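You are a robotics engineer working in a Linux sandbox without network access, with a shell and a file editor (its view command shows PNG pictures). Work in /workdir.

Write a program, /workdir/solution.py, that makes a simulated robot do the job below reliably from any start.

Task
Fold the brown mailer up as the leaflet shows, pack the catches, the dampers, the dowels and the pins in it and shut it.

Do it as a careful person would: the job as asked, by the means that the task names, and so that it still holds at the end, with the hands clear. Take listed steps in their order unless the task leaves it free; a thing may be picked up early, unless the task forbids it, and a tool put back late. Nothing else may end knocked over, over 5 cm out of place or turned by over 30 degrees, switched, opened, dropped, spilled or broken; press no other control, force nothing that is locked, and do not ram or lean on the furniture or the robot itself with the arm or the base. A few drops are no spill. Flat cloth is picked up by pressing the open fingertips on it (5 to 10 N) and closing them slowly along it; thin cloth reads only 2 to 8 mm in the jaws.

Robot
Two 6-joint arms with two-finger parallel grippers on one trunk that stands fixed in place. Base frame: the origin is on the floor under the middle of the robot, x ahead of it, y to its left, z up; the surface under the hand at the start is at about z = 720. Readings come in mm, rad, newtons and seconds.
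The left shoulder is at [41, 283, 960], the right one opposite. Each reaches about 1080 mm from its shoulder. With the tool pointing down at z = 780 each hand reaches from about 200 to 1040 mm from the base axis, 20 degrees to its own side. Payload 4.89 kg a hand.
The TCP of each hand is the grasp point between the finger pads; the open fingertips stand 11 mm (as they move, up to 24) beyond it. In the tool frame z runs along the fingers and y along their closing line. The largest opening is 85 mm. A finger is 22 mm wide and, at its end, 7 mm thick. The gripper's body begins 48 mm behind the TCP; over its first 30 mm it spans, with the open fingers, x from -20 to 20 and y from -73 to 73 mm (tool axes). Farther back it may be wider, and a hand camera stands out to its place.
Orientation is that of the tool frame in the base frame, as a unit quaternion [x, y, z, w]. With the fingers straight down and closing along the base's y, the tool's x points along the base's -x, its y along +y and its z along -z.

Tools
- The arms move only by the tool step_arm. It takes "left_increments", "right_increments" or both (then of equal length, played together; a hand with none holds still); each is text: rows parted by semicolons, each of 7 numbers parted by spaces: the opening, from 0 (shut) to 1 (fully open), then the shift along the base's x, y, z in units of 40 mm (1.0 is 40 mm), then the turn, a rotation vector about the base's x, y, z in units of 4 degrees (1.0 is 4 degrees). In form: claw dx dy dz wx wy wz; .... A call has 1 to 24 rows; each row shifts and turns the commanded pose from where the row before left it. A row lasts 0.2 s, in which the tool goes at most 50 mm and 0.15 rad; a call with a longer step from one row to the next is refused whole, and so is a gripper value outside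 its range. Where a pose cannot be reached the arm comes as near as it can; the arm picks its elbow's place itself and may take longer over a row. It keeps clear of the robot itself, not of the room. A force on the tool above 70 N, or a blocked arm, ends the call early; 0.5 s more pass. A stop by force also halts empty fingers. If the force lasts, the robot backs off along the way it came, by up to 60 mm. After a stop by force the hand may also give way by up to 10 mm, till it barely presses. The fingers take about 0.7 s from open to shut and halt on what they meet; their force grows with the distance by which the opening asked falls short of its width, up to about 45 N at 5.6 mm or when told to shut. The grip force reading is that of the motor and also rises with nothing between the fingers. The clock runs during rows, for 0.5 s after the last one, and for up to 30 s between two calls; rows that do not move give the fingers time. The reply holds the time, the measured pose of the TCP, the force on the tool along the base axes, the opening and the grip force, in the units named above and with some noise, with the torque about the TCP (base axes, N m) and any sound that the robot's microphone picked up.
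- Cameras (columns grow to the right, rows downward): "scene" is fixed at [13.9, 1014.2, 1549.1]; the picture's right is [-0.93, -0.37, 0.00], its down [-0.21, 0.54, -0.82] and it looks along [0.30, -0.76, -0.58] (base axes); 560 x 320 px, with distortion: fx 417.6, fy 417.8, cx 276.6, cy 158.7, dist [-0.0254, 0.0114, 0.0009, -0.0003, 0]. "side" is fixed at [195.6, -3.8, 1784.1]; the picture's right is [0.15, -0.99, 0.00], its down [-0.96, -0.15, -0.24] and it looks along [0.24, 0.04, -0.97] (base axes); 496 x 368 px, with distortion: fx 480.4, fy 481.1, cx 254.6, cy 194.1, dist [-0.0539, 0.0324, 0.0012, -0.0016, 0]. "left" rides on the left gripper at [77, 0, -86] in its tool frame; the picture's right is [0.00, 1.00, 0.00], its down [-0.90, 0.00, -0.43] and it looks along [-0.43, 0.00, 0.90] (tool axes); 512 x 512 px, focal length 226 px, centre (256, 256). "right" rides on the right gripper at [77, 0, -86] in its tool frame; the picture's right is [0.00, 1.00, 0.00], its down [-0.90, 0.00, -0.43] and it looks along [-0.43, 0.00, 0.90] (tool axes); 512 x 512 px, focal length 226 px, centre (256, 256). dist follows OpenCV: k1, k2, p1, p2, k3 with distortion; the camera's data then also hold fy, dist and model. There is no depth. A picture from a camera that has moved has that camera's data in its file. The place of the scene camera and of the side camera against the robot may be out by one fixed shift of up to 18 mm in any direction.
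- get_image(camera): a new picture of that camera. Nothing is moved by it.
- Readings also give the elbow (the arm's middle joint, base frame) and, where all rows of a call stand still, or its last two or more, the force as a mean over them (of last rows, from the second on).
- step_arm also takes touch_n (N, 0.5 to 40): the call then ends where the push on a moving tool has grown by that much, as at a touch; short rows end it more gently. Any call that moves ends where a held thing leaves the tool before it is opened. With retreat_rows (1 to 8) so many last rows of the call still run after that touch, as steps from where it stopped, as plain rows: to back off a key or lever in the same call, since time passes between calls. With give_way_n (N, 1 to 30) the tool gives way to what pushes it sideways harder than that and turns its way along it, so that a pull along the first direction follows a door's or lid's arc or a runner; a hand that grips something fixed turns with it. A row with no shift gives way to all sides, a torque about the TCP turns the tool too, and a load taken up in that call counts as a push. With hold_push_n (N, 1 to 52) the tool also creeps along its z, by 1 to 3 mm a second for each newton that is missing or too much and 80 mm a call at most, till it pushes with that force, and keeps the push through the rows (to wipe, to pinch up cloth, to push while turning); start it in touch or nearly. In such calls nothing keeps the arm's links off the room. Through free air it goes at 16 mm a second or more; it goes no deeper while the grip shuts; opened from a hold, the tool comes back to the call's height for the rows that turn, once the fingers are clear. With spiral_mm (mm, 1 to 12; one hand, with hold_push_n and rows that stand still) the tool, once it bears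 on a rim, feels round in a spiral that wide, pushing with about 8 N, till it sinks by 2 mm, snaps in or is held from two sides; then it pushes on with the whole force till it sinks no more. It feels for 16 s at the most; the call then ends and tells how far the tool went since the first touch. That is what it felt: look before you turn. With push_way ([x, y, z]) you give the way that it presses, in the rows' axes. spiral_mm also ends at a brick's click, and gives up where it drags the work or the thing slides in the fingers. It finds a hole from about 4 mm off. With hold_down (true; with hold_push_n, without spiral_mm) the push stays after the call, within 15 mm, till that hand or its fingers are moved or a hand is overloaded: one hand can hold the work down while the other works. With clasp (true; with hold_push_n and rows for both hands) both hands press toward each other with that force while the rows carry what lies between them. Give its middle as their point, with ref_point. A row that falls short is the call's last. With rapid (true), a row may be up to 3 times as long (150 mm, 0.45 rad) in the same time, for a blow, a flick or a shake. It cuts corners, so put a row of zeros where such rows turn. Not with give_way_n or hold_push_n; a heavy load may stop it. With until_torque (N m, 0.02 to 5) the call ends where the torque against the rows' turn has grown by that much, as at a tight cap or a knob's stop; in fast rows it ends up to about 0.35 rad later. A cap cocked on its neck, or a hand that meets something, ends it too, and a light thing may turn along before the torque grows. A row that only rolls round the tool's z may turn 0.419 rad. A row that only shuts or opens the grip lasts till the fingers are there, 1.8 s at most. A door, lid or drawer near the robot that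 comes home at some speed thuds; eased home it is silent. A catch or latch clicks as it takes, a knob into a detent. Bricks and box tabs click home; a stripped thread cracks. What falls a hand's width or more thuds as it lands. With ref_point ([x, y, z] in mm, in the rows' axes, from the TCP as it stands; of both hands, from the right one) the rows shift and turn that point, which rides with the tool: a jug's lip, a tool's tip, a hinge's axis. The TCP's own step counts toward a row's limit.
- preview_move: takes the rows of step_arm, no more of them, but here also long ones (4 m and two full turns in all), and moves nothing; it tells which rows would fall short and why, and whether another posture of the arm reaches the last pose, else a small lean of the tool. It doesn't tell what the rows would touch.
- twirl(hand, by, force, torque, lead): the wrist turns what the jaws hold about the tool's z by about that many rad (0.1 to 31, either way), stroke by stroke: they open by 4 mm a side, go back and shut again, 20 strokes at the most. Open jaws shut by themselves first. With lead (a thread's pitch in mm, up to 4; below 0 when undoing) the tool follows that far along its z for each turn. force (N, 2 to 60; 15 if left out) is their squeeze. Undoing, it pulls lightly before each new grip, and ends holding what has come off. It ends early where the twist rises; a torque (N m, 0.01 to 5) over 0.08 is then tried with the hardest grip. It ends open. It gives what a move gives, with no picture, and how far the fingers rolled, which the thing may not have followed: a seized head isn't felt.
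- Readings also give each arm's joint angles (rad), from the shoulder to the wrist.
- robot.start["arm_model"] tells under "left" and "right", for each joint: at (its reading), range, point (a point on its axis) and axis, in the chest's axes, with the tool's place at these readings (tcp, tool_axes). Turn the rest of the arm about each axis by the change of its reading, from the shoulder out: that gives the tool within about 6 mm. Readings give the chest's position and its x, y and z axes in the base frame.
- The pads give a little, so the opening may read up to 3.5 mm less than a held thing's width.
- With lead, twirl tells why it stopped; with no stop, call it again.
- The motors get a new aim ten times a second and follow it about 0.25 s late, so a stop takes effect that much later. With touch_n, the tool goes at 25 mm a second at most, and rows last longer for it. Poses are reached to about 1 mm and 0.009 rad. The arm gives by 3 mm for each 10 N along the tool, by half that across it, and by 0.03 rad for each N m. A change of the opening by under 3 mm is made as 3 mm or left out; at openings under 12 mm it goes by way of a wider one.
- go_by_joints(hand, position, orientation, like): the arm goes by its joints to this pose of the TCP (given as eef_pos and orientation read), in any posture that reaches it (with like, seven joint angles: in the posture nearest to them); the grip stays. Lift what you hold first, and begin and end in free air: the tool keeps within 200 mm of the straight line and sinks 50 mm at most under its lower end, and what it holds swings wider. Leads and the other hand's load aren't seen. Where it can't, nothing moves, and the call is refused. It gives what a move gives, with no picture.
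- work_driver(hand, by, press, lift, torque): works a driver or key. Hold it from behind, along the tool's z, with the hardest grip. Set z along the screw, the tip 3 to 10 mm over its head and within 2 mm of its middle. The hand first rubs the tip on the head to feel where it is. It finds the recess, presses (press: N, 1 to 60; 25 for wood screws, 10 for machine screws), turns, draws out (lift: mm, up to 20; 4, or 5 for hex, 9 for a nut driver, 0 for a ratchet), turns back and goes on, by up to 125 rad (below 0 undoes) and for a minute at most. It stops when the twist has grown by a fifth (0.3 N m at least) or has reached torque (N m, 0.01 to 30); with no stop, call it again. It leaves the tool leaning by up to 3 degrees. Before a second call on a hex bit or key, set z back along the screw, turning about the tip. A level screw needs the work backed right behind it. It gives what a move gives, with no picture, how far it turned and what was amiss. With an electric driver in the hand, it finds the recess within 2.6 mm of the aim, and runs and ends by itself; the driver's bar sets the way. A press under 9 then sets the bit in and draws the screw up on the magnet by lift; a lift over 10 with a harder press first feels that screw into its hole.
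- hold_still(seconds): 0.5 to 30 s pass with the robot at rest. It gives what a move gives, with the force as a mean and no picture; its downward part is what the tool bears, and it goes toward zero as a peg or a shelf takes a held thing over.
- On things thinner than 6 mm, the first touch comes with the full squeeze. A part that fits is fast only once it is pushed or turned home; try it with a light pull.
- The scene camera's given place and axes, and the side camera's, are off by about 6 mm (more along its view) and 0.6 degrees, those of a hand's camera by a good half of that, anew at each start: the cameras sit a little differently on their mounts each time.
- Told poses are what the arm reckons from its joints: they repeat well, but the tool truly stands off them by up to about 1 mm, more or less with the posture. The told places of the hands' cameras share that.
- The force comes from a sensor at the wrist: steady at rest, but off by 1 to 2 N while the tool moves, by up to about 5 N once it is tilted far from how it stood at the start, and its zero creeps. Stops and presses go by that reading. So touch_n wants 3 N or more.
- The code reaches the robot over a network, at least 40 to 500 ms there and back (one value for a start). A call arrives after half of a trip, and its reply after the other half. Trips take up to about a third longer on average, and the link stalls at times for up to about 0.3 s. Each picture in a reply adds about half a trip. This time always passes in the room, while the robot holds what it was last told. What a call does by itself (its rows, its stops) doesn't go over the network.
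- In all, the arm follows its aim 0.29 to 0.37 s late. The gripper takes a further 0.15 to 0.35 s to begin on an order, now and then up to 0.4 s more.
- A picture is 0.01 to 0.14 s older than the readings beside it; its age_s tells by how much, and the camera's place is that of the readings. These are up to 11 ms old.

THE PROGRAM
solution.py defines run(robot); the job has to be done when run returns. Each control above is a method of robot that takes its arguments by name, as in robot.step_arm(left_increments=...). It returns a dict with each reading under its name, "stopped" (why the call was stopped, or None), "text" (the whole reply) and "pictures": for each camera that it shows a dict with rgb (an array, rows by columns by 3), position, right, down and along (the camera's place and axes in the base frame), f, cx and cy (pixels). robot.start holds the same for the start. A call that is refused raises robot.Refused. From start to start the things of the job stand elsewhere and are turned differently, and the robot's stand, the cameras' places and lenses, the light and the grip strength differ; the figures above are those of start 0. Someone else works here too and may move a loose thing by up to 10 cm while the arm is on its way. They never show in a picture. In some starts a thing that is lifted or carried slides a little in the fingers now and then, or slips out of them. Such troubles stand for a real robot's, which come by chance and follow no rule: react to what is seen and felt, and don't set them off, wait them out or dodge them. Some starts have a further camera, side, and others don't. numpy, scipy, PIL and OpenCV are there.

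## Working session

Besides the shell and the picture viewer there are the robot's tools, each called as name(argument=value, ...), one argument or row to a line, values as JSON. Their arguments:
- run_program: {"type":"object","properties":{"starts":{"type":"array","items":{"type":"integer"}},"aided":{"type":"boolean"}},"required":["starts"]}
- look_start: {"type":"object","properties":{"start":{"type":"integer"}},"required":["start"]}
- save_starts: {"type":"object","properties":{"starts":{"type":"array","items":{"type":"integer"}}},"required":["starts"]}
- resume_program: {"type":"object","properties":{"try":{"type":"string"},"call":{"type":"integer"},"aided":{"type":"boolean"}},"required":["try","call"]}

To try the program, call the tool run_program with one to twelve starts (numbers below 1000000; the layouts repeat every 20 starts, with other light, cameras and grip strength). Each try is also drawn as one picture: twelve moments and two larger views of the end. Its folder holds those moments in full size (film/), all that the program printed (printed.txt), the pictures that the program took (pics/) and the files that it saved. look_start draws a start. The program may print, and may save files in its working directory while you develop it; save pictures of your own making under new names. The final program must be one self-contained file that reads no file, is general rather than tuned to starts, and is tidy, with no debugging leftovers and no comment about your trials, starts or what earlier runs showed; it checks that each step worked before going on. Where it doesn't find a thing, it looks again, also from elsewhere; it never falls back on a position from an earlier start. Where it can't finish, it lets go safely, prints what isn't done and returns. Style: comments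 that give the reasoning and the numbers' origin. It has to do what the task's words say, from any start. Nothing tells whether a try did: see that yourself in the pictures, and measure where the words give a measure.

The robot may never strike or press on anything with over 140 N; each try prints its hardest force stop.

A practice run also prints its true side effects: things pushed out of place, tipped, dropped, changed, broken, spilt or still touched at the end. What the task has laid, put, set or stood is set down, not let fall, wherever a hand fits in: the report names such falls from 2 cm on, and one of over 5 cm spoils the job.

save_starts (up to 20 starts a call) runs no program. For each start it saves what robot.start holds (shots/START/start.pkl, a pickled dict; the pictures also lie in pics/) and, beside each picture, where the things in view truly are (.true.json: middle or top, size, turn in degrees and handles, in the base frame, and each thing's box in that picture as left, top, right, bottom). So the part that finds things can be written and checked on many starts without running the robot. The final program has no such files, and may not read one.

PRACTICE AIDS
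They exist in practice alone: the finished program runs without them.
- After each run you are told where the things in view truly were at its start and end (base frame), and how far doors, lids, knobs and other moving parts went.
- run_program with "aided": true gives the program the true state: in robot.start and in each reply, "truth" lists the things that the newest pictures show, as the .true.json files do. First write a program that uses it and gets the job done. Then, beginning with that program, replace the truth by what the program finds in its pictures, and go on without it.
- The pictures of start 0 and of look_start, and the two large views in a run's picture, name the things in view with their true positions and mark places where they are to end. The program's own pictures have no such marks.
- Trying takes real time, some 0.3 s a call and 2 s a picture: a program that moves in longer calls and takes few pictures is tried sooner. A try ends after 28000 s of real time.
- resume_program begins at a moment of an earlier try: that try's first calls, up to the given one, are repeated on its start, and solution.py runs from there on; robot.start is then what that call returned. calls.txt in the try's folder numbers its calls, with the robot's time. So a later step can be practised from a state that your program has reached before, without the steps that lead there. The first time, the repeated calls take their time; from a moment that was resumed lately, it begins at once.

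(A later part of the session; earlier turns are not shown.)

```bash
cd /workdir; cat src/a_base.py src/b_see.py
```

```text
"""Fold the brown mailer as its leaflet shows, pack the four cartons in it and shut it.

Lengths are in mm, angles in degrees, forces in newtons. Most moves are given in the mailer's frame: its origin is the
middle of the floor panel, on the table; y runs toward the lid, x to the right of that. Everything is found with the
two hand cameras, which every start has. The sizes of the things and of the gripper were measured in pictures.

Folded card springs back: a crease keeps about 0.58 x (largest angle - 11). So each one is bent well past its goal.
"""
import math
import re

import cv2
import numpy as np
from scipy.spatial.transform import Rotation

TABLE = 720.0
BOARD = 2.7
# Points of the tool frame by which moves are given.
END = (0, 0, 24)              # the end of the shut fingers
BALL = 3.0                    # the radius to which a fingertip is rounded
TIP = (0, 0, 24 - BALL)       # the middle of that rounding
KNOB = (0, 0, 15)             # the middle of the shut fingers, where they reach their full thickness


class Snag(Exception):
    """A move or a check has failed."""


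def need(condition, complaint):
    if not condition:
        raise Snag(complaint)


def sin(a): return math.sin(math.radians(a))
def cos(a): return math.cos(math.radians(a))
def vec(*a): return np.array(a, float)
def polar(r, a): return vec(r * cos(a), r * sin(a))
def wrap(a): return (a + 180) % 360 - 180
def turn_z(a): return np.array([(cos(a), -sin(a), 0), (sin(a), cos(a), 0), (0, 0, 1)])


def attitude(spin, lean_x, lean_y):
    """The tool's axes when it points down with its camera toward azimuth spin, and its body then leans along x and y."""
    upright = np.column_stack([(cos(spin), sin(spin), 0), (sin(spin), -cos(spin), 0), (0, 0, -1)])
    return Rotation.from_rotvec(np.radians([-lean_y, lean_x, 0])).as_matrix() @ upright


def reach(opening):
    """How far the fingertips stand beyond the TCP. They swing on 57 mm links: 24 mm when shut, 11 mm when open."""
    return math.sqrt(57 ** 2 - (opening / 2 - 6) ** 2) - 32.7


def hand_rods(opening):
    """Rods (one end, other end, radius) in the tool frame that cover the fingers, and those that cover the rest."""
    half, tip = opening / 2, reach(opening)
    fingers = [((0, 0, -62), (0, 0, -70), 24)]
    for s in (-1, 1):
        fingers += [((0, s * (half + 6), tip - 5), (0, s * (half + 6), tip - 38), 14),
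                    ((0, s * (half + 14), tip - 46), (0, s * 46, -64), 20),
                    ((0, s * half, tip - 42), (0, s * 13, -60), 19)]
    return fingers, [((-30, 0, -102), (82, 0, -102), 30), ((0, 0, -130), (0, 0, -300), 56)]


def balls(rods, p, R):
    """The rods as rows of balls (middle, radius), with the tool at p and R."""
    return [(p + R @ middle, r) for a, b, r in rods for middle in np.linspace(a, b, int(2 * math.dist(a, b) / r) + 2)]


class Frame:
    """A place and heading on the table top."""

    def __init__(self, x, y, yaw):
        self.origin, self.yaw, self.R, self.state = vec(x, y, TABLE), yaw, turn_z(yaw), dict(x=x, y=y, yaw=yaw)

    @classmethod
    def of(cls, state): return cls(state['x'], state['y'], state['yaw'])

    def out(self, points): return self.origin + np.asarray(points, float) @ self.R.T
    def into(self, points): return (np.asarray(points, float) - self.origin) @ self.R


BASE = Frame(0, 0, 0)


# ---------------------------------------------------------------- moving the arms

class Hand:
    """Collects a path of commanded poses, one for each row of 0.2 s, till it is run."""

    def __init__(self, rig, name, side):
        self.rig, self.name, self.side = rig, name, side      # side: the sign of the mailer's x on which it works
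        self.path, self.angles, self.w, self.point = [], vec(180, 0, 0), self.width, vec(*END)
        self.zero = np.zeros(3)
        self.grey, self.mount = None, np.zeros(6)             # the table's colour in its camera; that camera's error
        self.resync()

    @property
    def width(self): return self.rig.last[self.name + '_width']

    @property
    def other(self): return self.rig.left if self is self.rig.right else self.rig.right

    def pose(self):
        last = self.rig.last
        return vec(*last[self.name + '_eef_pos']), Rotation.from_quat(last[self.name + '_orientation']).as_matrix()

    def resync(self):
        """Take the measured pose for the commanded one, as the robot does after a stop or on letting go of a load."""
        self.p, self.R = self.sent = self.pose()
        return self.read_angles()

    def read_angles(self):
        axis = np.cross([0, 0, 1], -self.R[:, 2])
        axis *= math.atan2(np.linalg.norm(axis), -self.R[2, 2]) / max(np.linalg.norm(axis), 1e-9)
        x = Rotation.from_rotvec(-axis).apply(self.R[:, 0])
        spin = self.angles[0] + wrap(math.degrees(math.atan2(x[1], x[0])) - self.angles[0])
        self.angles = vec(spin, math.degrees(axis[1]), -math.degrees(axis[0]))
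        return self

    def step(self, p, R, w):
        self.p, self.R = p, R
        self.path.append((p, R, w))

    def to(self, frame, place, spin=None, lean=None, w=None, point=None, speed=150, rate=35, steps=None):
        """Take a point of the tool straight to a place; spin and lean are those of attitude(), in this frame.

        The opening w changes at once, or along the way if the number of steps is given."""
        w_before, start, goal = self.w, self.angles, self.angles.copy()
        if w is not None:
            self.w = w
        if point is not None:
            self.point = vec(*point)
        if spin is not None:
            goal[0] = (spin + frame.yaw) % 360                # the wrist's range has its middle at 180
        if lean is not None:
            goal[1:] = frame.R[:2, :2] @ lean
        a, b = self.p + self.R @ self.point, frame.out(place)
        turn = abs(goal[0] - start[0]) + np.linalg.norm(goal[1:] - start[1:])
        n = steps or max(1, math.ceil(max(np.linalg.norm(b - a) / speed, turn / rate) / .2 - 1e-6))
        for k in range(1, n + 1):
            R = attitude(*(start + (goal - start) * k / n))
            self.step(a + (b - a) * k / n - R @ self.point, R, w_before + (self.w - w_before) * k / n if steps else self.w)
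        self.angles = goal
        return self

    def by(self, frame, shift, **how): return self.to(frame, self.aim(frame) + shift, **how)

    def swing(self, frame, pivot, turn, rate=20):
        """Turn the whole hand about a pivot by a rotation vector."""
        pivot, turn, p, R = frame.out(pivot), frame.R @ turn, self.p, self.R
        n = math.ceil(np.linalg.norm(turn) / (.2 * rate))
        for k in range(1, n + 1):
            part = Rotation.from_rotvec(turn * k / n, degrees=True).as_matrix()
            self.step(pivot + part @ (p - pivot), part @ R, self.w)
        return self.read_angles()

    def wait(self, rows=2, w=None):
        if w is not None:
            self.w = w
        self.path += [(self.p, self.R, self.w)] * rows
        return self

    def run(self, **options):
        self.rig.run(**options)
        return self

    def rest(self):
        """Run the path and two more rows, in which the arm catches up."""
        return self.wait().run()

    def settle(self): return self.rest().resync()

    def rows(self, poses):
        """The text for step_arm. Each row makes up for the rounding of the one before."""
        text = []
        for p, R, w in poses:
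            shift = np.round((p - self.sent[0]) / 40, 3)
            twist = np.round(Rotation.from_matrix(R @ self.sent[1].T).as_rotvec(degrees=True) / 4, 3)
            self.sent = self.sent[0] + shift * 40, Rotation.from_rotvec(twist * 4, degrees=True).as_matrix() @ self.sent[1]
            text.append(' '.join('%.3f' % v for v in (min(w / 85, 1), *shift, *twist)))
        return '; '.join(text)

    def aim(self, frame): return frame.into(self.p + self.R @ self.point)

    def at(self, frame):
        p, R = self.pose()
        return frame.into(p + R @ self.point)

    def raw_force(self):
        last = self.rig.last
        return vec(*last.get(self.name + '_mean force', last[self.name + '_ft_force']))

    def tare(self):
        self.zero = self.raw_force()
        return self

    def force(self, frame): return (self.raw_force() - self.zero) @ frame.R

    def can_reach(self, place, R):
        """Can the shut fingers' end be at this place and attitude? The lengths are those of the arm's model.

        The wrist has to keep 285 mm from the arm's base, and the two long links span 817; both get a margin."""
        wrist = place - 266 * R[:, 2] - (60, -420 * self.side, 960)
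        radius = math.hypot(*wrist[:2])
        if radius < 305 or place[0] < 235:
            return False
        # The links move in an upright plane, 134 mm beside the wrist; a last link of 100 mm is square to the tool.
        ahead = turn_z(self.side * -math.degrees(math.asin(134 / radius))) @ (*wrist[:2] / radius, 0)
        lean = math.degrees(math.atan2(-R[:, 2] @ ahead, -R[2, 2]))
        return np.linalg.norm((wrist @ ahead, wrist[2]) - polar(100, -lean)) < 795


class Rig:
    def __init__(self, robot):
        self.robot, self.last, self.clicks = robot, robot.start, 0
        self.hands = self.left, self.right = Hand(self, 'left', -1), Hand(self, 'right', 1)

    def run(self, carrying=False, **options):
        """Play the hands' paths together. A stop raises Snag, unless it is a touch that was asked for."""
        hands = [hand for hand in self.hands if hand.path]
        n = max((len(hand.path) for hand in hands), default=0)
        paths = {hand: hand.wait(n - len(hand.path)).path for hand in hands}
        for hand in hands:
            hand.path = []
        done = 0
        while done < n:
            for hand in hands: margin(hand, paths[hand][done:done + 24])  #D
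            rows = {hand.name + '_increments': hand.rows(paths[hand][done:done + 24]) for hand in hands}
            self.last = self.robot.step_arm(**rows, **options)
            note(self.last)  #D
            why, text = self.last['stopped'], self.last['text']
            self.clicks += sum(line.count('click') for line in text.splitlines() if line.startswith('heard'))
            if why and 'left the tool' in why and not carrying:
                # Card that slides off a finger counts as a thing lost; the rest of the path still holds.
                done += int(re.search(r'in row (\d+)', text).group(1)) - 1
                for hand in hands:
                    hand.sent = hand.pose()
            elif why or 'out of reach' in text:
                for hand in hands:
                    hand.resync()
                need(why and 'touch_n' in options, why or 'a pose was out of reach')
                return
            else:
                done += 24

    def shoot(self, *hands):
        return [Shot(hand, self.robot.get_image(camera=hand.name)['pictures'][hand.name]) for hand in hands or self.hands]


# ---------------------------------------------------------------- what the things look like

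class Shape:
    """Flat panels joined by hinges. A state is a dict: x, y, yaw and the fold angle of any panel, in degrees."""

    def __init__(self, panels, height, thickness):
        # panels: name -> (parent, a point of the hinge, the way from the hinge into the panel, anticlockwise outline)
        self.panels, self.height, self.thickness = panels, height, thickness
        rim, face = [], []
        for i, (_, _, _, outline) in enumerate(panels.values()):
            outline = np.array(outline, float)
            for a, b in zip(outline, np.roll(outline, -1, 0)):
                length = np.linalg.norm(b - a)
                n = int(length // 6)
                rim += [(i, *(a + (b - a) * (k + .5) / n), *(b - a) / length) for k in range(n)]
            low, high = outline.min(0), outline.max(0)
            face += [(i, x, y) for x in np.arange(low[0] + 6, high[0], 18) for y in np.arange(low[1] + 6, high[1], 18)
                     if cv2.pointPolygonTest(outline.astype('f4'), (x, y), True) > 2]
        rim, face = np.array(rim), np.array(face)
        self.rim_panel, self.face_panel = rim[:, 0].astype(int), face[:, 0].astype(int)
        self.rim, self.along, self.face = flat(rim[:, 1:3]), flat(rim[:, 3:]), flat(face[:, 1:])

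    def frames(self, state):
        """For each panel the rotation and shift from the flat blank into the base frame."""
        found = {None: (turn_z(state['yaw']), vec(state['x'], state['y'], TABLE + self.height + state.get('z', 0)))}
        for name, (parent, hinge, (u, v), _) in self.panels.items():
            R, t = found[parent]
            angle = state.get(name, 0)
            if angle:
                K = np.array([(0, 0, -u), (0, 0, -v), (u, v, 0)])
                turned = R @ (np.eye(3) + sin(angle) * K + (1 - cos(angle)) * K @ K)
                R, t = turned, t + (R - turned)[:, :2] @ hinge
            found[name] = R, t
        return [np.array(part) for part in zip(*(found[name] for name in self.panels))]

    def place(self, state, panel, points):
        R, t = self.frames(state)
        return np.einsum('nij,nj->ni', R[panel], points) + t[panel]

    def outlines(self, state):
        return [flat(outline) @ R.T + t for R, t, (_, _, _, outline) in zip(*self.frames(state), self.panels.values())]


def flat(points): return np.pad(np.asarray(points, float), ((0, 0), (0, 1)))
def rectangle(x0, x1, y0, y1): return [(x0, y0), (x1, y0), (x1, y1), (x0, y1)]


def mirror(outline, sx, sy=1):
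    return [(sx * x, sy * y) for x, y in outline][::sx * sy]


def mailer_panels():
    """The blank, measured in close pictures. Its origin is the middle of the floor, y runs toward the lid."""
    flap = [(82.5, 213.6), (82.5, 242), (79.6, 252), (72.5, 259.8), (61.5, 263.7)]
    notch = [(-10.5 * cos(a), -109.3 + 10.5 * sin(a)) for a in range(0, 181, 30)]
    panels = {'floor': (None, (0, 0), (0, 0), rectangle(-98, 98, -54, 54)),
              'front': ('floor', (0, -54), (0, -1), notch + [(95, -109.3), (95, -54), (-95, -54), (-95, -109.3)]),
              'back': ('floor', (0, 54), (0, 1), rectangle(-95, 95, 54, 109)),
              'lid': ('back', (0, 109), (0, 1), rectangle(-87, 87, 109, 213.6)),
              'flap': ('lid', (0, 213.6), (0, 1), flap + mirror(flap, -1))}
    ear = [(95, 57), (144.5, 57), (144.5, 92), (119.7, 105.9), (95, 107.6)]
    wing = [(87, 111.5), (100.8, 116.2), (112.9, 126.4), (125.5, 143.6), (132.9, 157.3), (132.9, 192.5), (87, 208.1)]
    inner = [(213, 19), (215.4, 21), (215.4, 36), (213, 38), (213, 48.8), (160, 51.8)]
    for s in (-1, 1):
        for name, parent, hinge, outline in (
                ('front ear', 'front', 95, mirror(ear, 1, -1)),
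                ('back ear', 'back', 95, ear),
                ('outer', 'floor', 98, rectangle(98, 153.3, -55.5, 55.5)),
                ('top', ('outer', s), 153.3, rectangle(153.3, 160, -52, 52)),
                ('inner', ('top', s), 160, mirror(inner, 1, -1) + inner),
                ('wing', 'lid', 87, wing)):
< truncated lines 321-382 >
...mple(self, image, pixels):
        """The image at these pixels, and whether each of them is in free view."""
        rows = pixels.reshape(-1, pixels.shape[-2], 2).astype('f4')
        values = cv2.remap(image, rows, None, cv2.INTER_LINEAR)
        seen = cv2.remap(self.seen.astype('u1'), rows, None, cv2.INTER_NEAREST) > 0
        return values.reshape(pixels.shape[:-1] + image.shape[2:]), seen.reshape(pixels.shape[:-1])


def match_edges(shape, state, shot, image, span):
    """Follow the shape's silhouette and look, up to span pixels to either side, for where the image falls from 1 to 0.

    Gives for each silhouette point in view its index, its place on the panel, its normal in the picture,
    the edge's place along that normal and whether an edge is there at all."""
    half, index = vec(0, 0, shape.thickness / 2), shape.rim_panel
    upper, lower, ahead = (shot.project(shape.place(state, index, shape.rim + d)) for d in (half, -half, half + shape.along))
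    normal = (ahead - upper)[:, ::-1] * (1, -1)
    normal /= np.linalg.norm(normal, axis=1, keepdims=True) + 1e-9
    # Either face of the board may form the silhouette, and to either side when a panel is seen edge on.
    k = np.tile(np.arange(len(index)), 2)
    normal = np.vstack([normal, -normal])
    face = np.where(((upper - lower)[k] * normal).sum(1) >= 0, 1, -1)[:, None]
    start = np.where(face > 0, upper[k], lower[k])
    hidden, seen = shot.sample(shot.silhouette(shape, state), start[:, None] + vec(2, 4, -2)[:, None] * normal[:, None])
    keep = seen.all(1) & (hidden[:, :2].max(1) < .1)
    if not keep.any():
        return None
    k, normal, face, start = k[keep], normal[keep], face[keep], start[keep]
    offsets = np.arange(-span - 2.5, span + 2.6, .5)
    profile, seen = shot.sample(image, start[:, None] + offsets[:, None] * normal[:, None])
    windows = np.lib.stride_tricks.sliding_window_view
    fall = windows(profile, 11, 1) @ vec(1, 1, 1, 1, 1, 0, -1, -1, -1, -1, -1) / 5 * windows(seen, 11, 1).all(2)
    best = np.argmax(fall - .25 * np.abs(offsets[5:-5]) / span, 1)
    around = windows(profile, 11, 1)[np.arange(len(k)), best]
    inside, outside = around[:, :2].mean(1), around[:, -2:].mean(1)
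    # The area under the fall places it to a fraction of a pixel.
    share = np.clip((around - outside[:, None]) / np.maximum(inside - outside, .1)[:, None], 0, 1)
    edge = offsets[5:-5][best] + .5 * (share.sum(1) - 5.5)
    found = (fall[np.arange(len(k)), best] > .35) & (outside < .5)
    return k, shape.rim[k] + face * half, normal, (start * normal).sum(1) + edge, found


def fit(shape, state, slack, shots, images, spans=(12, 7, 4, 3), calibrate=0):
    """Move the shape till its silhouette lies on the pictures' edges; slack gives the spread expected of each entry.

    The cameras' errors on their mounts are found too if calibrate, the share of them still in doubt, is not 0.
    Returns the state and, for each panel, how many silhouette points are in view and how many of them lie on an edge."""
    names = list(slack)
    hands = list(dict.fromkeys(shot.hand for shot in shots)) if calibrate else []
    values = prior = np.concatenate([[state.get(n, 0) for n in names]] + [hand.mount for hand in hands])
    # The mounts are off by about 4 mm and 0.4 degrees.
    spread = vec(*slack.values(), *np.tile(calibrate * vec(4, 4, 4, .4, .4, .4), len(hands)))

    def adopt(values):
        for hand, mount in zip(hands, values[len(names):].reshape(-1, 6)):
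            hand.mount = mount
        return {**state, **dict(zip(names, values))}

    def misses(values):
        now = adopt(values)
        return np.concatenate([(shot.project(shape.place(now, shape.rim_panel[k], points)) * normal).sum(1) - edge
                               for shot, (k, points, normal, edge, _) in matches])

    for span in spans:
        matches = [(shot, match_edges(shape, adopt(values), shot, image, span)) for shot, image in zip(shots, images)]
        matches = [(shot, match) for shot, match in matches if match]
        if not matches:
            return state, {name: (0, 0) for name in shape.panels}
        found = np.concatenate([match[4] for _, match in matches])
        miss = misses(values)
        slopes = np.column_stack([(misses(values + step) - miss) / .02 for step in .02 * np.eye(len(values))])
        change = np.zeros(len(values))
        for _ in range(8):
            # Neighbouring points err together, so each counts as good to 1.5 px only. Stray ones fade out.
            weight = found / (1 + ((miss + slopes @ change) / (span / 4)) ** 2) ** 2 / 1.5 ** 2
            change = -np.linalg.solve(slopes.T * weight @ slopes + np.diag(spread ** -2),
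                                      slopes.T * weight @ miss + (values - prior) / spread ** 2)
        values = values + change
    on_edge = found & (np.abs(misses(values)) < 2)
    panel = np.concatenate([shape.rim_panel[match[0]] for _, match in matches])
    return adopt(values), {name: ((panel == i).sum(), on_edge[panel == i].sum()) for i, name in enumerate(shape.panels)}


def agreement(tally, names=None):
    """The share of the silhouette that the pictures bear out; a few points alone prove little."""
    seen, on_edge = np.sum([tally[name] for name in names or tally], 0)
    return float(on_edge / (seen + 2))


def search(points, worth, poses):
    """The pose (x, y, yaw) at which the points score best. worth(world points) gives each point's score."""
    best = -np.inf, None
    for yaw in poses[2]:
        shifts = np.stack(np.meshgrid(poses[0], poses[1], [TABLE]), -1).reshape(-1, 1, 3)
        score = worth(points @ turn_z(yaw).T + shifts).mean(1)
        k = score.argmax()
        best = max(best, (score[k], dict(x=shifts[k, 0, 0], y=shifts[k, 0, 1], yaw=yaw)), key=lambda b: b[0])
    return best


def around(middle, span, step): return middle + np.arange(-span, span + step / 2, step)


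def search_mailer(shots, state, span, turn):
    """Where the mailer, folded as in state, covers most brown: first coarsely, then finely."""
    points = MAILER.place({**state, 'x': 0, 'y': 0, 'yaw': 0}, MAILER.face_panel, MAILER.face) - (0, 0, TABLE)

    def worth(world):
        return merged(shots, [shot.card for shot in shots], world, .5)

    for span, step, turn, turn_step, every in ((span, 20, turn, 10, 2), (20, 4, 8, 2, 1)):
        poses = around(state['x'], span, step), around(state['y'], span, step), around(state['yaw'], turn, turn_step)
        state = {**state, **search(points[::every], worth, poses)[1]}
    return state


def scan_fold(shots, state, name, angles):
    """The angle of one crease at which the mailer's silhouette takes in most brown and least else."""
    gains = [(shot.card - .5) * shot.seen for shot in shots]

    def worth(angle):
        # Where the pictures can't tell, the expected angle stays: each degree from it costs a pixel.
        return sum((shot.silhouette(MAILER, {**state, name: angle}) * gain).sum()
                   for shot, gain in zip(shots, gains)) - .5 * abs(angle - state.get(name, 0))

    return max(angles, key=worth)


class Carton:
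    """A coloured carton. Its top bears a white label, which leaves a coloured stripe along one long side."""
    HEIGHT, STRIPE = 18, .28

    def __init__(self, name, length, width, colour, slot):
        self.name, self.length, self.width, self.colour, self.slot = name, length, width, vec(*colour), slot
        x, y, border = length / 2, width / 2, width * (.5 - self.STRIPE)
        self.label = Shape({'label': (None, (0, 0), (0, 0), rectangle(-x, x, -y, border))}, self.HEIGHT, 0)
        row = np.linspace(4 - x, x - 4, 7)
        self.probes = vec(*[(u, v, self.HEIGHT) for v in (3 - y, -2, border - 3, (y + border) / 2, -4 - y) for u in row],
                          *[(s * (x + 4), v, self.HEIGHT) for s in (-1, 1) for v in (4 - y, -2, border - 3)],
                          *[(u, -4 - y, 0) for u in row])
        self.state = None

    @property
    def frame(self): return Frame.of(self.state)

    def find(self, shots, grid, z=0):
        """Look for the carton among these places (x, y); z is the height that it stands on."""
        tints = [shot.tinted(self.colour) for shot in shots]
        tops = flat(grid) + (0, 0, TABLE + z + self.HEIGHT)
        strength = merged(shots, [cv2.GaussianBlur(np.maximum(2 * t - 1, 0), (0, 0), 3) for t in tints], tops[None])[0]
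        for _ in range(3):
            k = strength.argmax()
            if strength[k] > .05 and self.examine(shots, tints, tops[k], z):
                return True
            strength[np.linalg.norm(tops - tops[k], axis=1) < 45] = 0
        return False

    def shows(self, shots, frame):
        """Does the carton lie on the mailer's floor, within 10 mm of this frame and either way round?

        The light in there is dim and brown, so the stripe is judged against the label: more tinted, and darker."""
        images = [shot.colour @ self.colour.astype('f4') / float(self.colour @ self.colour) for shot in shots], [-shot.light for shot in shots]

        def worth(world):
            values = [merged(shots, kind, world) for kind in images]
            return np.minimum(*(v[:, 21:].mean(1) - v[:, :21].mean(1) for v in values))[:, None]

        x, y, _ = frame.origin
        score, at = search(self.probes[:28] + (0, 0, BOARD), worth, (around(x, 10, 2), around(y, 10, 2), [frame.yaw, frame.yaw + 180]))
        print('shows', self.name, '%.2f' % score, frame.into(Frame.of(at).origin)[:2])  #D
        return score > .2

    def examine(self, shots, tints, top, z):
        patch = top + flat(lattice(-60, 60, -60, 60, 4))
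        views = []
        for shot, tint in zip(shots, tints):
            light, seen = shot.sample(shot.light, shot.project(patch))
            if seen.mean() > .5:
                # The label is an eighth of the patch, and what lies round it more than half.
                low, high = np.percentile(light[seen], (50, 95))
                views.append((shot, tint, np.clip((shot.light - low) / max(high - low, .2), 0, 1).astype('f4')))
        if not views:
            return False
        shots, tints, whites = zip(*views)

        def worth(world):
            white = 2 * merged(shots, whites, world, .5) - 1
            tint = np.minimum(3 * merged(shots, tints, world, 1 / 3) - 1, 1)      # white print thins the stripe's colour
            # A coloured side may pass for the stripe, but it can't cover both probes beyond the label's other edge.
            beyond = np.minimum(tint[:, 28:35], tint[:, 41:])
            return np.hstack([white[:, :21], 2 * tint[:, 21:28], -white[:, 28:41], -beyond])

        probes = self.probes + (0, 0, z)
        state = search(probes, worth, (around(top[0], 36, 4), around(top[1], 36, 4), around(0, 180, 10)))[1]
        state, tally = fit(self.label, {**state, 'z': z}, dict(x=5, y=5, yaw=8), shots, whites, (5, 3, 3))
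        # The same label would fit a carton turned half round; now that it's placed well, let the stripe decide.
        x, y, _ = Frame.of(state).out((0, -self.STRIPE * self.width, 0))
        score, state = max(search(probes, worth, ([state['x']], [state['y']], [state['yaw']])),
                           search(probes, worth, ([x], [y], [state['yaw'] + 180])), key=lambda found: found[0])
        self.quality = score, agreement(tally)  #D
        if score > .45 and agreement(tally) > .45:
            self.state = state
            return True
        return False


def lattice(x0, x1, y0, y1, step):
    return np.stack(np.meshgrid(np.arange(x0, x1 + 1, step), np.arange(y0, y1 + 1, step), indexing='ij'), -1).reshape(-1, 2)


def merged(shots, images, world, unseen=0):
    """The mean over the shots that see each point."""
    samples = [shot.sample(image, shot.project(world)) for shot, image in zip(shots, images)]
    count = sum(seen.astype(int) for _, seen in samples)
    return np.where(count, sum(value * seen for value, seen in samples) / np.maximum(count, 1), unseen)


class Table:
    """The table's front and side edges and the leaflet's foot, from a view of the table top from above."""

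    def __init__(self, shots):
        xs, ys = np.arange(150, 1150, 3.), np.arange(-750, 750, 3.)
        world = np.stack(np.meshgrid(xs, ys, [TABLE], indexing='ij'), -1)[:, :, 0]
        views = [shot.sample(shot.light, shot.project(world)) for shot in shots]
        light = np.ma.array([v for v, _ in views], mask=[~seen for _, seen in views])

        def first_line(places, steps):
            # An edge shows in the same place all along its length; the median passes over things and specks.
            strength = np.ma.median(np.abs(np.ma.mean(steps, 0)), 1).filled(0)
            strong = strength > max(.035, 4 * np.median(strength[:15]))
            return places[strong.argmax()] if strong.any() else places[-1]

        near = np.flatnonzero(xs < 650)[:0:-1]
        self.front = first_line(xs[near], (light[:, near + 1] - light[:, near - 1])[:, :, np.abs(ys) < 500])
        band = light[:, (xs > self.front + 20) & (xs < self.front + 350)].swapaxes(1, 2)
        outward = np.flatnonzero(ys > 400)[:-1], np.flatnonzero(ys < -400)[:0:-1]
        self.left, self.right = (first_line(ys[k], band[:, k + 1] - band[:, k - 1]) for k in outward)

        # The leaflet leans back on its white lower border: a line with white just behind it and none just before.
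        whites = [np.clip((shot.light - .2) / .3, 0, 1).astype('f4') for shot in shots]
        probes = vec(*[(u, v, 0) for u in (6, -6) for v in np.linspace(-200, 200, 14)], *[(6, v, 0) for v in (-240, -222, 222, 240)])
        signs = np.repeat((1, -1, -1), (14, 14, 4))

        def worth(world): return signs * (2 * merged(shots, whites, world, .5) - 1)

        foot = search(probes, worth, (around(self.front + 450, 170, 7), around(0, 300, 50), around(0, 24, 3)))[1]
        score, foot = search(probes, worth, (around(foot['x'], 16, 2), around(foot['y'], 60, 10), around(foot['yaw'], 3, 1)))
        self.leaflet, self.found = Frame.of(foot), bool(score > .45 and self.front > 160)
        self.dbg = score, foot  #D

    def gap(self, points):
        """How far each point is from the leaflet and from what lies behind it."""
        x, y, z = np.moveaxis(self.leaflet.into(points), -1, 0)
        # It is 420 wide (its ends are known to about 20), and goes back by 0.5 for each mm of height.
        x, y = (.5 * z - x) * np.where(z > 5, .9, 1), np.abs(y) - 230
        return np.minimum(np.maximum(x, y), 0) + np.hypot(np.maximum(x, 0), np.maximum(y, 0))

    def places(self, step, margin=0):
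        return lattice(self.front + margin, self.front + 600, self.right + margin, self.left - margin, step)


def make_cartons():
    return [Carton('catches', 66, 38, (-.56, .54), (-35, -18)), Carton('dampers', 70, 36, (-.42, -.51), (-33, 24)),
            Carton('dowels', 56, 38, (1.04, .13), (40, -18)), Carton('pins', 52, 36, (.21, 1.1), (42, 24))]
```

```bash
cd /workdir; sed -n 68,140p src/b_see.py; cat src/c_lay.py
```

```text
                ('front ear', 'front', 95, mirror(ear, 1, -1)),
                ('back ear', 'back', 95, ear),
                ('outer', 'floor', 98, rectangle(98, 153.3, -55.5, 55.5)),
                ('top', ('outer', s), 153.3, rectangle(153.3, 160, -52, 52)),
                ('inner', ('top', s), 160, mirror(inner, 1, -1) + inner),
                ('wing', 'lid', 87, wing)):
            panels[name, s] = parent, (s * hinge, 0), (s, 0), mirror(outline, s)
    return panels


MAILER = Shape(mailer_panels(), BOARD / 2, BOARD)
# Colours as (log red/green, log green/blue) after the grey table is made neutral.
BROWN = vec(.22, .31)


# ---------------------------------------------------------------- pictures

class Shot:
    """A picture of a hand's camera, with the robot's own parts masked out."""

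    def __init__(self, hand, picture):
        self.hand, self.position = hand, vec(*picture['position'])
        self.axes = np.array([picture['right'], picture['down'], picture['along']], float)
        self.f, self.centre = picture['f'], vec(picture['cx'], picture['cy']) - .5
        rgb = cv2.GaussianBlur(picture['rgb'].astype('f4'), (0, 0), .6) + 2
        self.size = rgb.shape[1::-1]
        self.seen = ~self.robot_mask()
        if hand.grey is None:
            # Most of the first picture is table.
            pixels = rgb[self.seen]
            hand.grey = np.median(pixels[np.ptp(pixels, axis=1) < .25 * pixels.max(1)], 0)
        r, g, b = cv2.split(np.log(rgb / hand.grey))
        self.colour, self.light = np.dstack([r - g, g - b]), np.minimum(np.minimum(r, g), b)
        self.card = self.tinted(BROWN)
        self.rgb = picture['rgb']  #D

    def robot_mask(self):
        u, v = np.meshgrid(np.arange(1.5, self.size[0], 4), np.arange(1.5, self.size[1], 4))
        rays = np.dstack([(u - self.centre[0]) / self.f, (v - self.centre[1]) / self.f, np.ones_like(u)]) @ self.axes
        rays /= np.linalg.norm(rays, axis=2, keepdims=True)
        mask = np.zeros(u.shape, bool)
        hand, other = self.hand, self.hand.other
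        p, R = other.pose()
        forearm = (0, 0, -310), (hand.rig.last[other.name + '_elbow'] - p) @ R, 110
        parts = balls(hand_rods(hand.width)[0], *hand.pose()) + balls(sum(hand_rods(other.width), [forearm]), p, R)
        for middle, radius in parts:
            d = middle - self.position
            mask |= rays @ d > math.sqrt(max(d @ d - radius ** 2, 1))
        return cv2.resize(mask.astype('u1'), self.size, interpolation=cv2.INTER_NEAREST) > 0

    def tinted(self, colour):
        """0 for grey, 1 for this colour, and 0 again for other hues or a far stronger tint."""
        strength = self.colour @ colour / (colour @ colour)
        astray = np.abs(self.colour @ (-colour[1], colour[0])) / (colour @ colour)
        return (np.clip(strength, 0, 1) * np.clip(4 - 5 * astray, 0, 1) * np.clip(5 - 2 * strength, 0, 1)).astype('f4')

    def project(self, points):
        mount = self.hand.mount
        d = ((points - self.position) @ self.axes.T - mount[:3]) @ cv2.Rodrigues(np.radians(mount[3:]))[0]
        return self.centre + self.f * d[..., :2] / np.maximum(d[..., 2:], 1)

    def silhouette(self, shape, state):
        covered = np.zeros(self.size[::-1], 'f4')
        for outline in shape.outlines(state):
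            cv2.fillPoly(covered, [np.round(16 * np.clip(self.project(outline), -3000, 3000)).astype('i4')], 1, shift=4)
        return covered

    def sample(self, image, pixels):
        """The image at these pixels, and whether each of them is in free view."""
        rows = pixels.reshape(-1, pixels.shape[-2], 2).astype('f4')
        values = cv2.remap(image, rows, None, cv2.INTER_LINEAR)
        seen = cv2.remap(self.seen.astype('u1'), rows, None, cv2.INTER_NEAREST) > 0
        return values.reshape(pixels.shape[:-1] + image.shape[2:]), seen.reshape(pixels.shape[:-1])


# ---------------------------------------------------------------- the scene, and laying the blank ready

HULL = flat(cv2.convexHull(np.vstack(MAILER.outlines(dict(x=0, y=0, yaw=0)))[:, :2].astype('f4'))[:, 0])
HUB = vec(0, 45, 0)           # the middle of the smallest circle round the blank
PLACE = dict(x=8, y=8, yaw=4)


def distances(places, outlines):
    """How far each place lies outside the nearest of these outlines."""
    outlines = [outline[:, :2].astype('f4') for outline in outlines]
    return vec(*(min(-cv2.pointPolygonTest(outline, (x, y), True) for outline in outlines) for x, y in places))


class Scene:
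    """What is known of the table, the mailer and the cartons."""

    def __init__(self, robot):
        self.rig = Rig(robot)
        self.left, self.right = self.hands = self.rig.hands
        self.cartons, self.packed = make_cartons(), set()
        self.state = self.table = self.bench = self.stand = self.holder = None

    @property
    def box(self): return Frame.of(self.state)

    def overlook(self, x, y, turn, lean=0, z=320):
        """Pictures from high above, with the cameras turned outward by this much. The leaflet is 265 high."""
        for hand in self.hands:
            here = hand.aim(BASE)
            hand.to(BASE, (*here[:2], max(here[2], 290)), speed=220)
            hand.to(BASE, (x, -hand.side * y, z), 180 + hand.side * turn, (0, -hand.side * lean), 85, END, 220).wait()
        self.rig.run()
        return self.rig.shoot()

    def survey(self):
        """Find everything. The blank also serves to calibrate the cameras, seen with them turned three ways."""
        shots = []
        for x, y in ((0, 0), (-60, 90), (70, -40)):
            shots += self.overlook(450 + x, 220 + y, 0) + self.overlook(560 + x, 190 + y, -90, 20, 300)
            shots += self.overlook(640 + x, 220 + y, 90)
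            state = search_mailer(shots[-6:], dict(x=540, y=0, yaw=0), 260, 180)
            self.state, tally = fit(MAILER, state, PLACE, shots, [s.card for s in shots], (12, 7, 4, 3, 3), calibrate=1)
            self.table = Table(shots)
            missing = [c.name for c in self.cartons if not c.find(shots, self.table.places(6))]
            missing += ['mailer'] * (agreement(tally) < .7) + ['leaflet'] * (not self.table.found)
            trace(self, 'survey', tally, shots); print(self.left.mount, self.right.mount, self.table.front, self.table.left, self.table.right, vec(*self.table.dbg[1].values()), missing)  #D
            if not missing:
                return self.choose_bench()
        raise Snag('cannot find the ' + ', '.join(missing))

    def choose_bench(self):
        """The blank is folded between the arms, lid away from the robot, its front edge 25 mm onto the table.

        Low, leaning hands clear the chest from x = 275 on (the floor's middle at 384), and easily from 470 on."""
        nearest = max(self.table.front + 134, 384)

        def cost(place):
            x, y = place
            gap = self.table.gap(Frame(x, y, -90).out(HULL)).min()
            return 5 * max(0, 16 - gap) + .1 * abs(y) + .3 * abs(x - max(nearest, 470))

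        x, y = min(lattice(nearest, nearest + 50, -80, 80, 5), key=cost)
        # With its walls up the mailer needs less room, and then stands as near to the easy distance as the table allows.
        self.bench, self.stand = Frame(x, y, -90), Frame(max(self.table.front + 85, 470), 0, -90)
        print('bench', x, y, self.table.gap(self.bench.out(HULL)).min())  #D

    def review(self):
        """Find the flat blank and the cartons anew: any of them may have been moved."""
        shots = []
        for x, y, turn in ((190, 250, 90), (130, 220, 0), (330, 330, 90)):
            shots += self.overlook(max(self.table.front + x, 450), y, turn)
            state = search_mailer(shots, self.state, 140, 60)
            state, tally = fit(MAILER, state, PLACE, shots, [s.card for s in shots])
            missing = [c.name for c in self.cartons if not c.find(shots, self.table.places(6))]
            trace(self, 'review', tally, shots, state)  #D
            if agreement(tally) > .7:
                self.state = state
                if not missing:
                    return
        raise Snag('cannot find the ' + ', '.join(missing or ['mailer']))

    # ------------------------------------------------------------ cartons

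    def hand_for(self, place): return self.left if place[1] > self.bench.origin[1] else self.right

    def fits(self, hand, frame, spin, lean, place=(0, 0, 8)):
        """Can the open hand stand at a carton like this, clear of the leaflet and of the robot itself?"""
        R = frame.R @ attitude(spin, *polar(lean, spin))
        tip = frame.out(place)
        middles, radii = zip(*balls(sum(hand_rods(85), []), tip - 16 * R[:, 2], R))
        return hand.can_reach(tip, R) and (self.table.gap(np.array(middles)) > radii).all()

    @staticmethod
    def grip_frame(carton):
        """The carton's frame, turned so that a hand with spin -90 has its camera on the robot's side."""
        return Frame(carton.state['x'], carton.state['y'], 180 + carton.state['yaw'] % 180)

    def spot(self, carton):
        """Look at a carton from straight above, where its coloured sides don't show, till it is seen lying there."""
        for _ in range(4):
            frame = self.grip_frame(carton)
            hand = self.hand_for(frame.origin)
            views = (77, 0), (47, -15), (17, -30), (107, 15), (30, 0), (30, 15), (0, 25)
            y, lean = next(((y, lean) for y, lean in views if self.fits(hand, frame, -90, lean, (0, y, 130))), views[-1])
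            self.travel(hand, frame, (0, y, 130), -90, (0, -lean), 85).settle()
            near = self.table.places(5)
            near = near[np.linalg.norm(near - frame.origin[:2], axis=1) < 160]
            if not carton.find(self.rig.shoot(hand), near):
                x = self.table.front + 150
                need(any(carton.find(self.overlook(max(x, 450), y, turn), self.table.places(6))
                         for y, turn in ((300, 90), (330, 0), (180, 0))), 'cannot find the ' + carton.name)
            elif math.dist(frame.origin, carton.frame.origin) < 20:
                trace_carton(self, carton)  #D
                return hand
        raise Snag('the %s will not lie still' % carton.name)

    def travel(self, hand, frame, place, spin, lean, w, point=END):
        """Go over everything to a place: the upright lid is 215 high, and the leaflet 265."""
        hand.point = vec(*END)
        here, there = hand.aim(BASE), BASE.into(frame.out(place))
        if math.dist(here[:2], there[:2]) > 130:
            hand.to(BASE, (*here[:2], max(here[2], 290)), speed=220)
            R = frame.R @ attitude(spin, *lean)
            top = next((z for z in range(290, 150, -20) if hand.can_reach(frame.out((*place[:2], z)), R)), 150)
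            hand.to(frame, (*place[:2], top), spin, lean, w, speed=220)
        return hand.to(frame, place, spin, lean, w, point)

    def take(self, hand, carton, lean):
        """Grip a carton by its ends, the fingertips 10 mm down its sides, and lift it over the others."""
        frame = self.grip_frame(carton)
        hand.to(frame, (0, 0, 60), -90, (0, -lean), min(carton.length + 20, 85), (0, 0, reach(carton.length)))
        hand.to(frame, (0, 0, 28), speed=80).settle()
        hand.to(frame, (0, 0, 8), speed=15).wait().run(touch_n=8)
        if hand.at(frame)[2] < 10:
            # 6 mm short of the width gives the full squeeze.
            hand.wait(5, carton.length - 7).run()
            print('grip', carton.name, hand.width, self.rig.last[hand.name + '_grasp_force'])  #D
            if self.holds(hand, carton):
                hand.to(frame, (0, 0, 36), speed=60)
                return True
            hand.wait(4, 85).settle()
        hand.to(frame, (0, 0, 100))
        return False

    @staticmethod
    def holds(hand, carton): return abs(hand.width - carton.length) < 3.6

    def carry(self, hand, carton):
        """Run the path with a carton in the hand, and tell whether it is still there."""
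        try:
            hand.wait().run(carrying=True)
        except Snag:
            if self.holds(hand, carton) and 'left the tool' not in str(self.rig.last['stopped']):
                raise
        if self.holds(hand, carton):
            return True
        hand.by(BASE, (0, 0, 70)).run()
        return False

    def keep_free(self, path):
        """Outlines that the blank sweeps on its way, and those in which the hands work low or round the upright lid."""
        outlines = [frame.out(HULL) for frame in path]
        # The blank goes 74 mm toward the robot while its back wall is folded.
        outlines += [self.bench.out(HULL), self.bench.out(HULL - (0, 74, 0)), self.stand.out(HULL)]
        return outlines + [self.stand.out(flat(rectangle(-340, 340, -70, 40))),
                           self.stand.out(flat([(-255, 0), (255, 0), (255, 110), (190, 175), (-190, 175), (-255, 110)]))]

    def in_the_way(self, carton, outlines):
        frame = self.grip_frame(carton)
        # No carton reaches farther than 40 mm from its middle.
        return (distances([frame.origin[:2]], outlines)[0] < 50
                or not self.fits(self.hand_for(frame.origin), frame, -90, 15))

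    def park(self, carton, outlines):
        """Set a carton down on the nearest free place from which it can be packed."""
        hand = self.spot(carton)
        start = self.grip_frame(carton)
        lean = next((lean for lean in (0, 15, -15, -30) if self.fits(hand, start, -90, lean)), 0)
        places = self.table.places(20, 75)
        for other in self.cartons:
            if other is not carton:
                places = places[np.linalg.norm(places - other.frame.origin[:2], axis=1) > 110]
        places = sorted(places[distances(places, outlines) > 65], key=lambda place: math.dist(place, start.origin[:2]))
        goals = (Frame(x, y, -90) for x, y in places if self.hand_for((x, y)) is hand)
        goal = next((goal for goal in goals if self.table.gap(np.linspace(start.origin, goal.origin, 9)[2:]).min() > 70
                     and all(self.fits(hand, goal, -90, angle) for angle in (lean, 20))), None)
        need(goal, 'no free place for the ' + carton.name)
        print('park', carton.name, start.origin[:2], goal.origin[:2], lean)  #D
        if self.take(hand, carton, lean) and self.carry(hand.to(goal, (0, 0, 36), -90, (0, -lean)), carton):
            hand.to(goal, (0, 0, 18), speed=40).run(carrying=True)
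            hand.to(goal, (0, 0, 7.5), speed=10).wait().run(touch_n=6)
            hand.wait(4, min(carton.length + 16, 85)).settle().by(BASE, (0, 0, 80))
            carton.state = goal.state

    # ------------------------------------------------------------ sliding the blank

    def plan_slide(self):
        """Frames that take the blank to the bench, drawn toward the robot wherever the leaflet is in the way."""
        start, goal = self.box, self.bench
        turn, shift = wrap(goal.yaw - start.yaw), goal.out(HUB) - start.out(HUB)
        n = math.ceil(max(abs(turn) / 3, np.linalg.norm(shift) / 10))
        gap = min(14, *(self.table.gap(frame.out(HULL)).min() - 1 for frame in (start, goal)))

        def frame(k, pull):
            yaw = start.yaw + turn * k / n
            return Frame(*(start.out(HUB) + shift * k / n - turn_z(yaw) @ HUB)[:2] - (pull, 0), yaw)

        pulls = [next(pull for pull in range(0, 400, 2) if self.table.gap(frame(k, pull).out(HULL)).min() >= gap)
                 for k in range(n + 1)]
        return [frame(k, pull) for k, pull in enumerate(pulls)]

    @staticmethod
    def nook(hand, cage, play, z=0):
        """The arguments of Hand.to that stand one finger in the corner between an ear and a side; the hands take opposite
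        corners. A finger's sloping back would ride up on the board, so its pad faces the side, and a lean lifts the other."""
        (u, v), spin, w = -hand.side * vec(*cage[:2]), cage[2], 50
        place = u * (144.5 + 11 + play), v * (55.5 + BALL + play), BALL + z
        return place, spin, (0, 8 * v), w, (0, -v * cos(spin) * (w / 2 + BALL), reach(w) - BALL)

    def stroke(self, path, cage):
        """The part of the path that the hands can do in this cage, uncrossed and with the wrists within 135 degrees."""
        spin = (cage[2] + path[0].yaw) % 360 - 180
        for k, frame in enumerate(path):
            nooks = [self.nook(hand, cage, 7) for hand in self.hands]
            left, right = tips = [frame.out(nook[0]) for nook in nooks]
            if (left[1] - right[1] < 110 or abs(spin + frame.yaw - path[0].yaw) > 135 or not all(
                    hand.can_reach(tip, frame.R @ attitude(cage[2], *nook[2])) for hand, tip, nook in zip(self.hands, tips, nooks))):
                return path[:k]
        return path

    def slide(self, path):
        """Cage the blank between two fingertips, with play so that it isn't squeezed, and move it along."""
        # Of equally good cages, the one whose pads push in the sense of the turn is best.
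        cage = max(((u, v, spin) for u in (1, -1) for v in (1, -1) for spin in (0, 180)),
                   key=lambda cage: (len(self.stroke(path, cage)), -cage[0] * cage[1] * (path[-1].yaw - path[0].yaw)))
        path = self.stroke(path, cage)
        print('stroke', cage, len(path), path and vec(*path[-1].origin[:2], path[-1].yaw))  #D
        need(len(path) > 1, 'cannot get at the blank')

        def both(frame, play, heights, **how):
            for hand, z in zip(self.hands, heights):
                hand.to(frame, *self.nook(hand, cage, play, z), **how)

        start = path[0]
        for hand in self.hands:
            self.travel(hand, start, *self.nook(hand, cage, 7, 70)).wait()
        self.rig.run()
        shots = self.rig.shoot()
        state, tally = fit(MAILER, self.state, PLACE, shots, [s.card for s in shots])
        trace(self, 'cage', tally, shots, state)  #D
        if agreement(tally) < .6 or math.dist(Frame.of(state).origin, start.origin) > 8:
            return
        # Feel for the table, unless the finger is beyond its edge: a tip that is 2 mm too high would pass over the board.
        start = Frame.of(state)
        for z, speed in ((20, 80), (5, 25), (-2, 5)):
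            both(start, 7, (z, z), speed=speed)
        self.left.wait(), self.right.rest()
        heights = [max(hand.at(start)[2] - BALL, -.5) for hand in self.hands]
        print('table', vec(*heights)); self.left.tare(); self.right.tare()  #D
        if max(heights) < 2:
            both(start, 7, heights, steps=1)
            both(start, 1.5, heights, steps=2)
            for before, frame in zip(path, path[1:]):
                both(frame, 1.5, heights, steps=math.ceil(math.dist(before.origin, frame.origin) / 14))
            self.left.wait(); self.right.rest(); rep(self.left, frame); rep(self.right, frame)  #D
            both(path[-1], 6, heights, steps=3)
            self.state.update(path[-1].state)
        for hand in self.hands:
            hand.by(BASE, (0, 0, 40), speed=80)
        self.rig.run()

    def lay_out(self):
        """Bring the blank to the bench, and first the cartons out of its way."""
        for _ in range(12):
            ready = math.dist(self.box.origin, self.bench.origin) < 8 and abs(wrap(self.box.yaw + 90)) < 4
            path = [self.box] if ready else self.plan_slide()
            outlines = self.keep_free(path)
            blocking = [carton for carton in self.cartons if self.in_the_way(carton, outlines)]
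            if ready and not blocking:
                return
            # The farthest goes first, and so leaves the nearer places to the others.
            for carton in sorted(blocking, key=lambda carton: -abs(carton.state['y'])):
                self.park(carton, outlines)
            if not blocking:
                self.slide(path)
            self.review()
        raise Snag('the blank does not come to its place')
```

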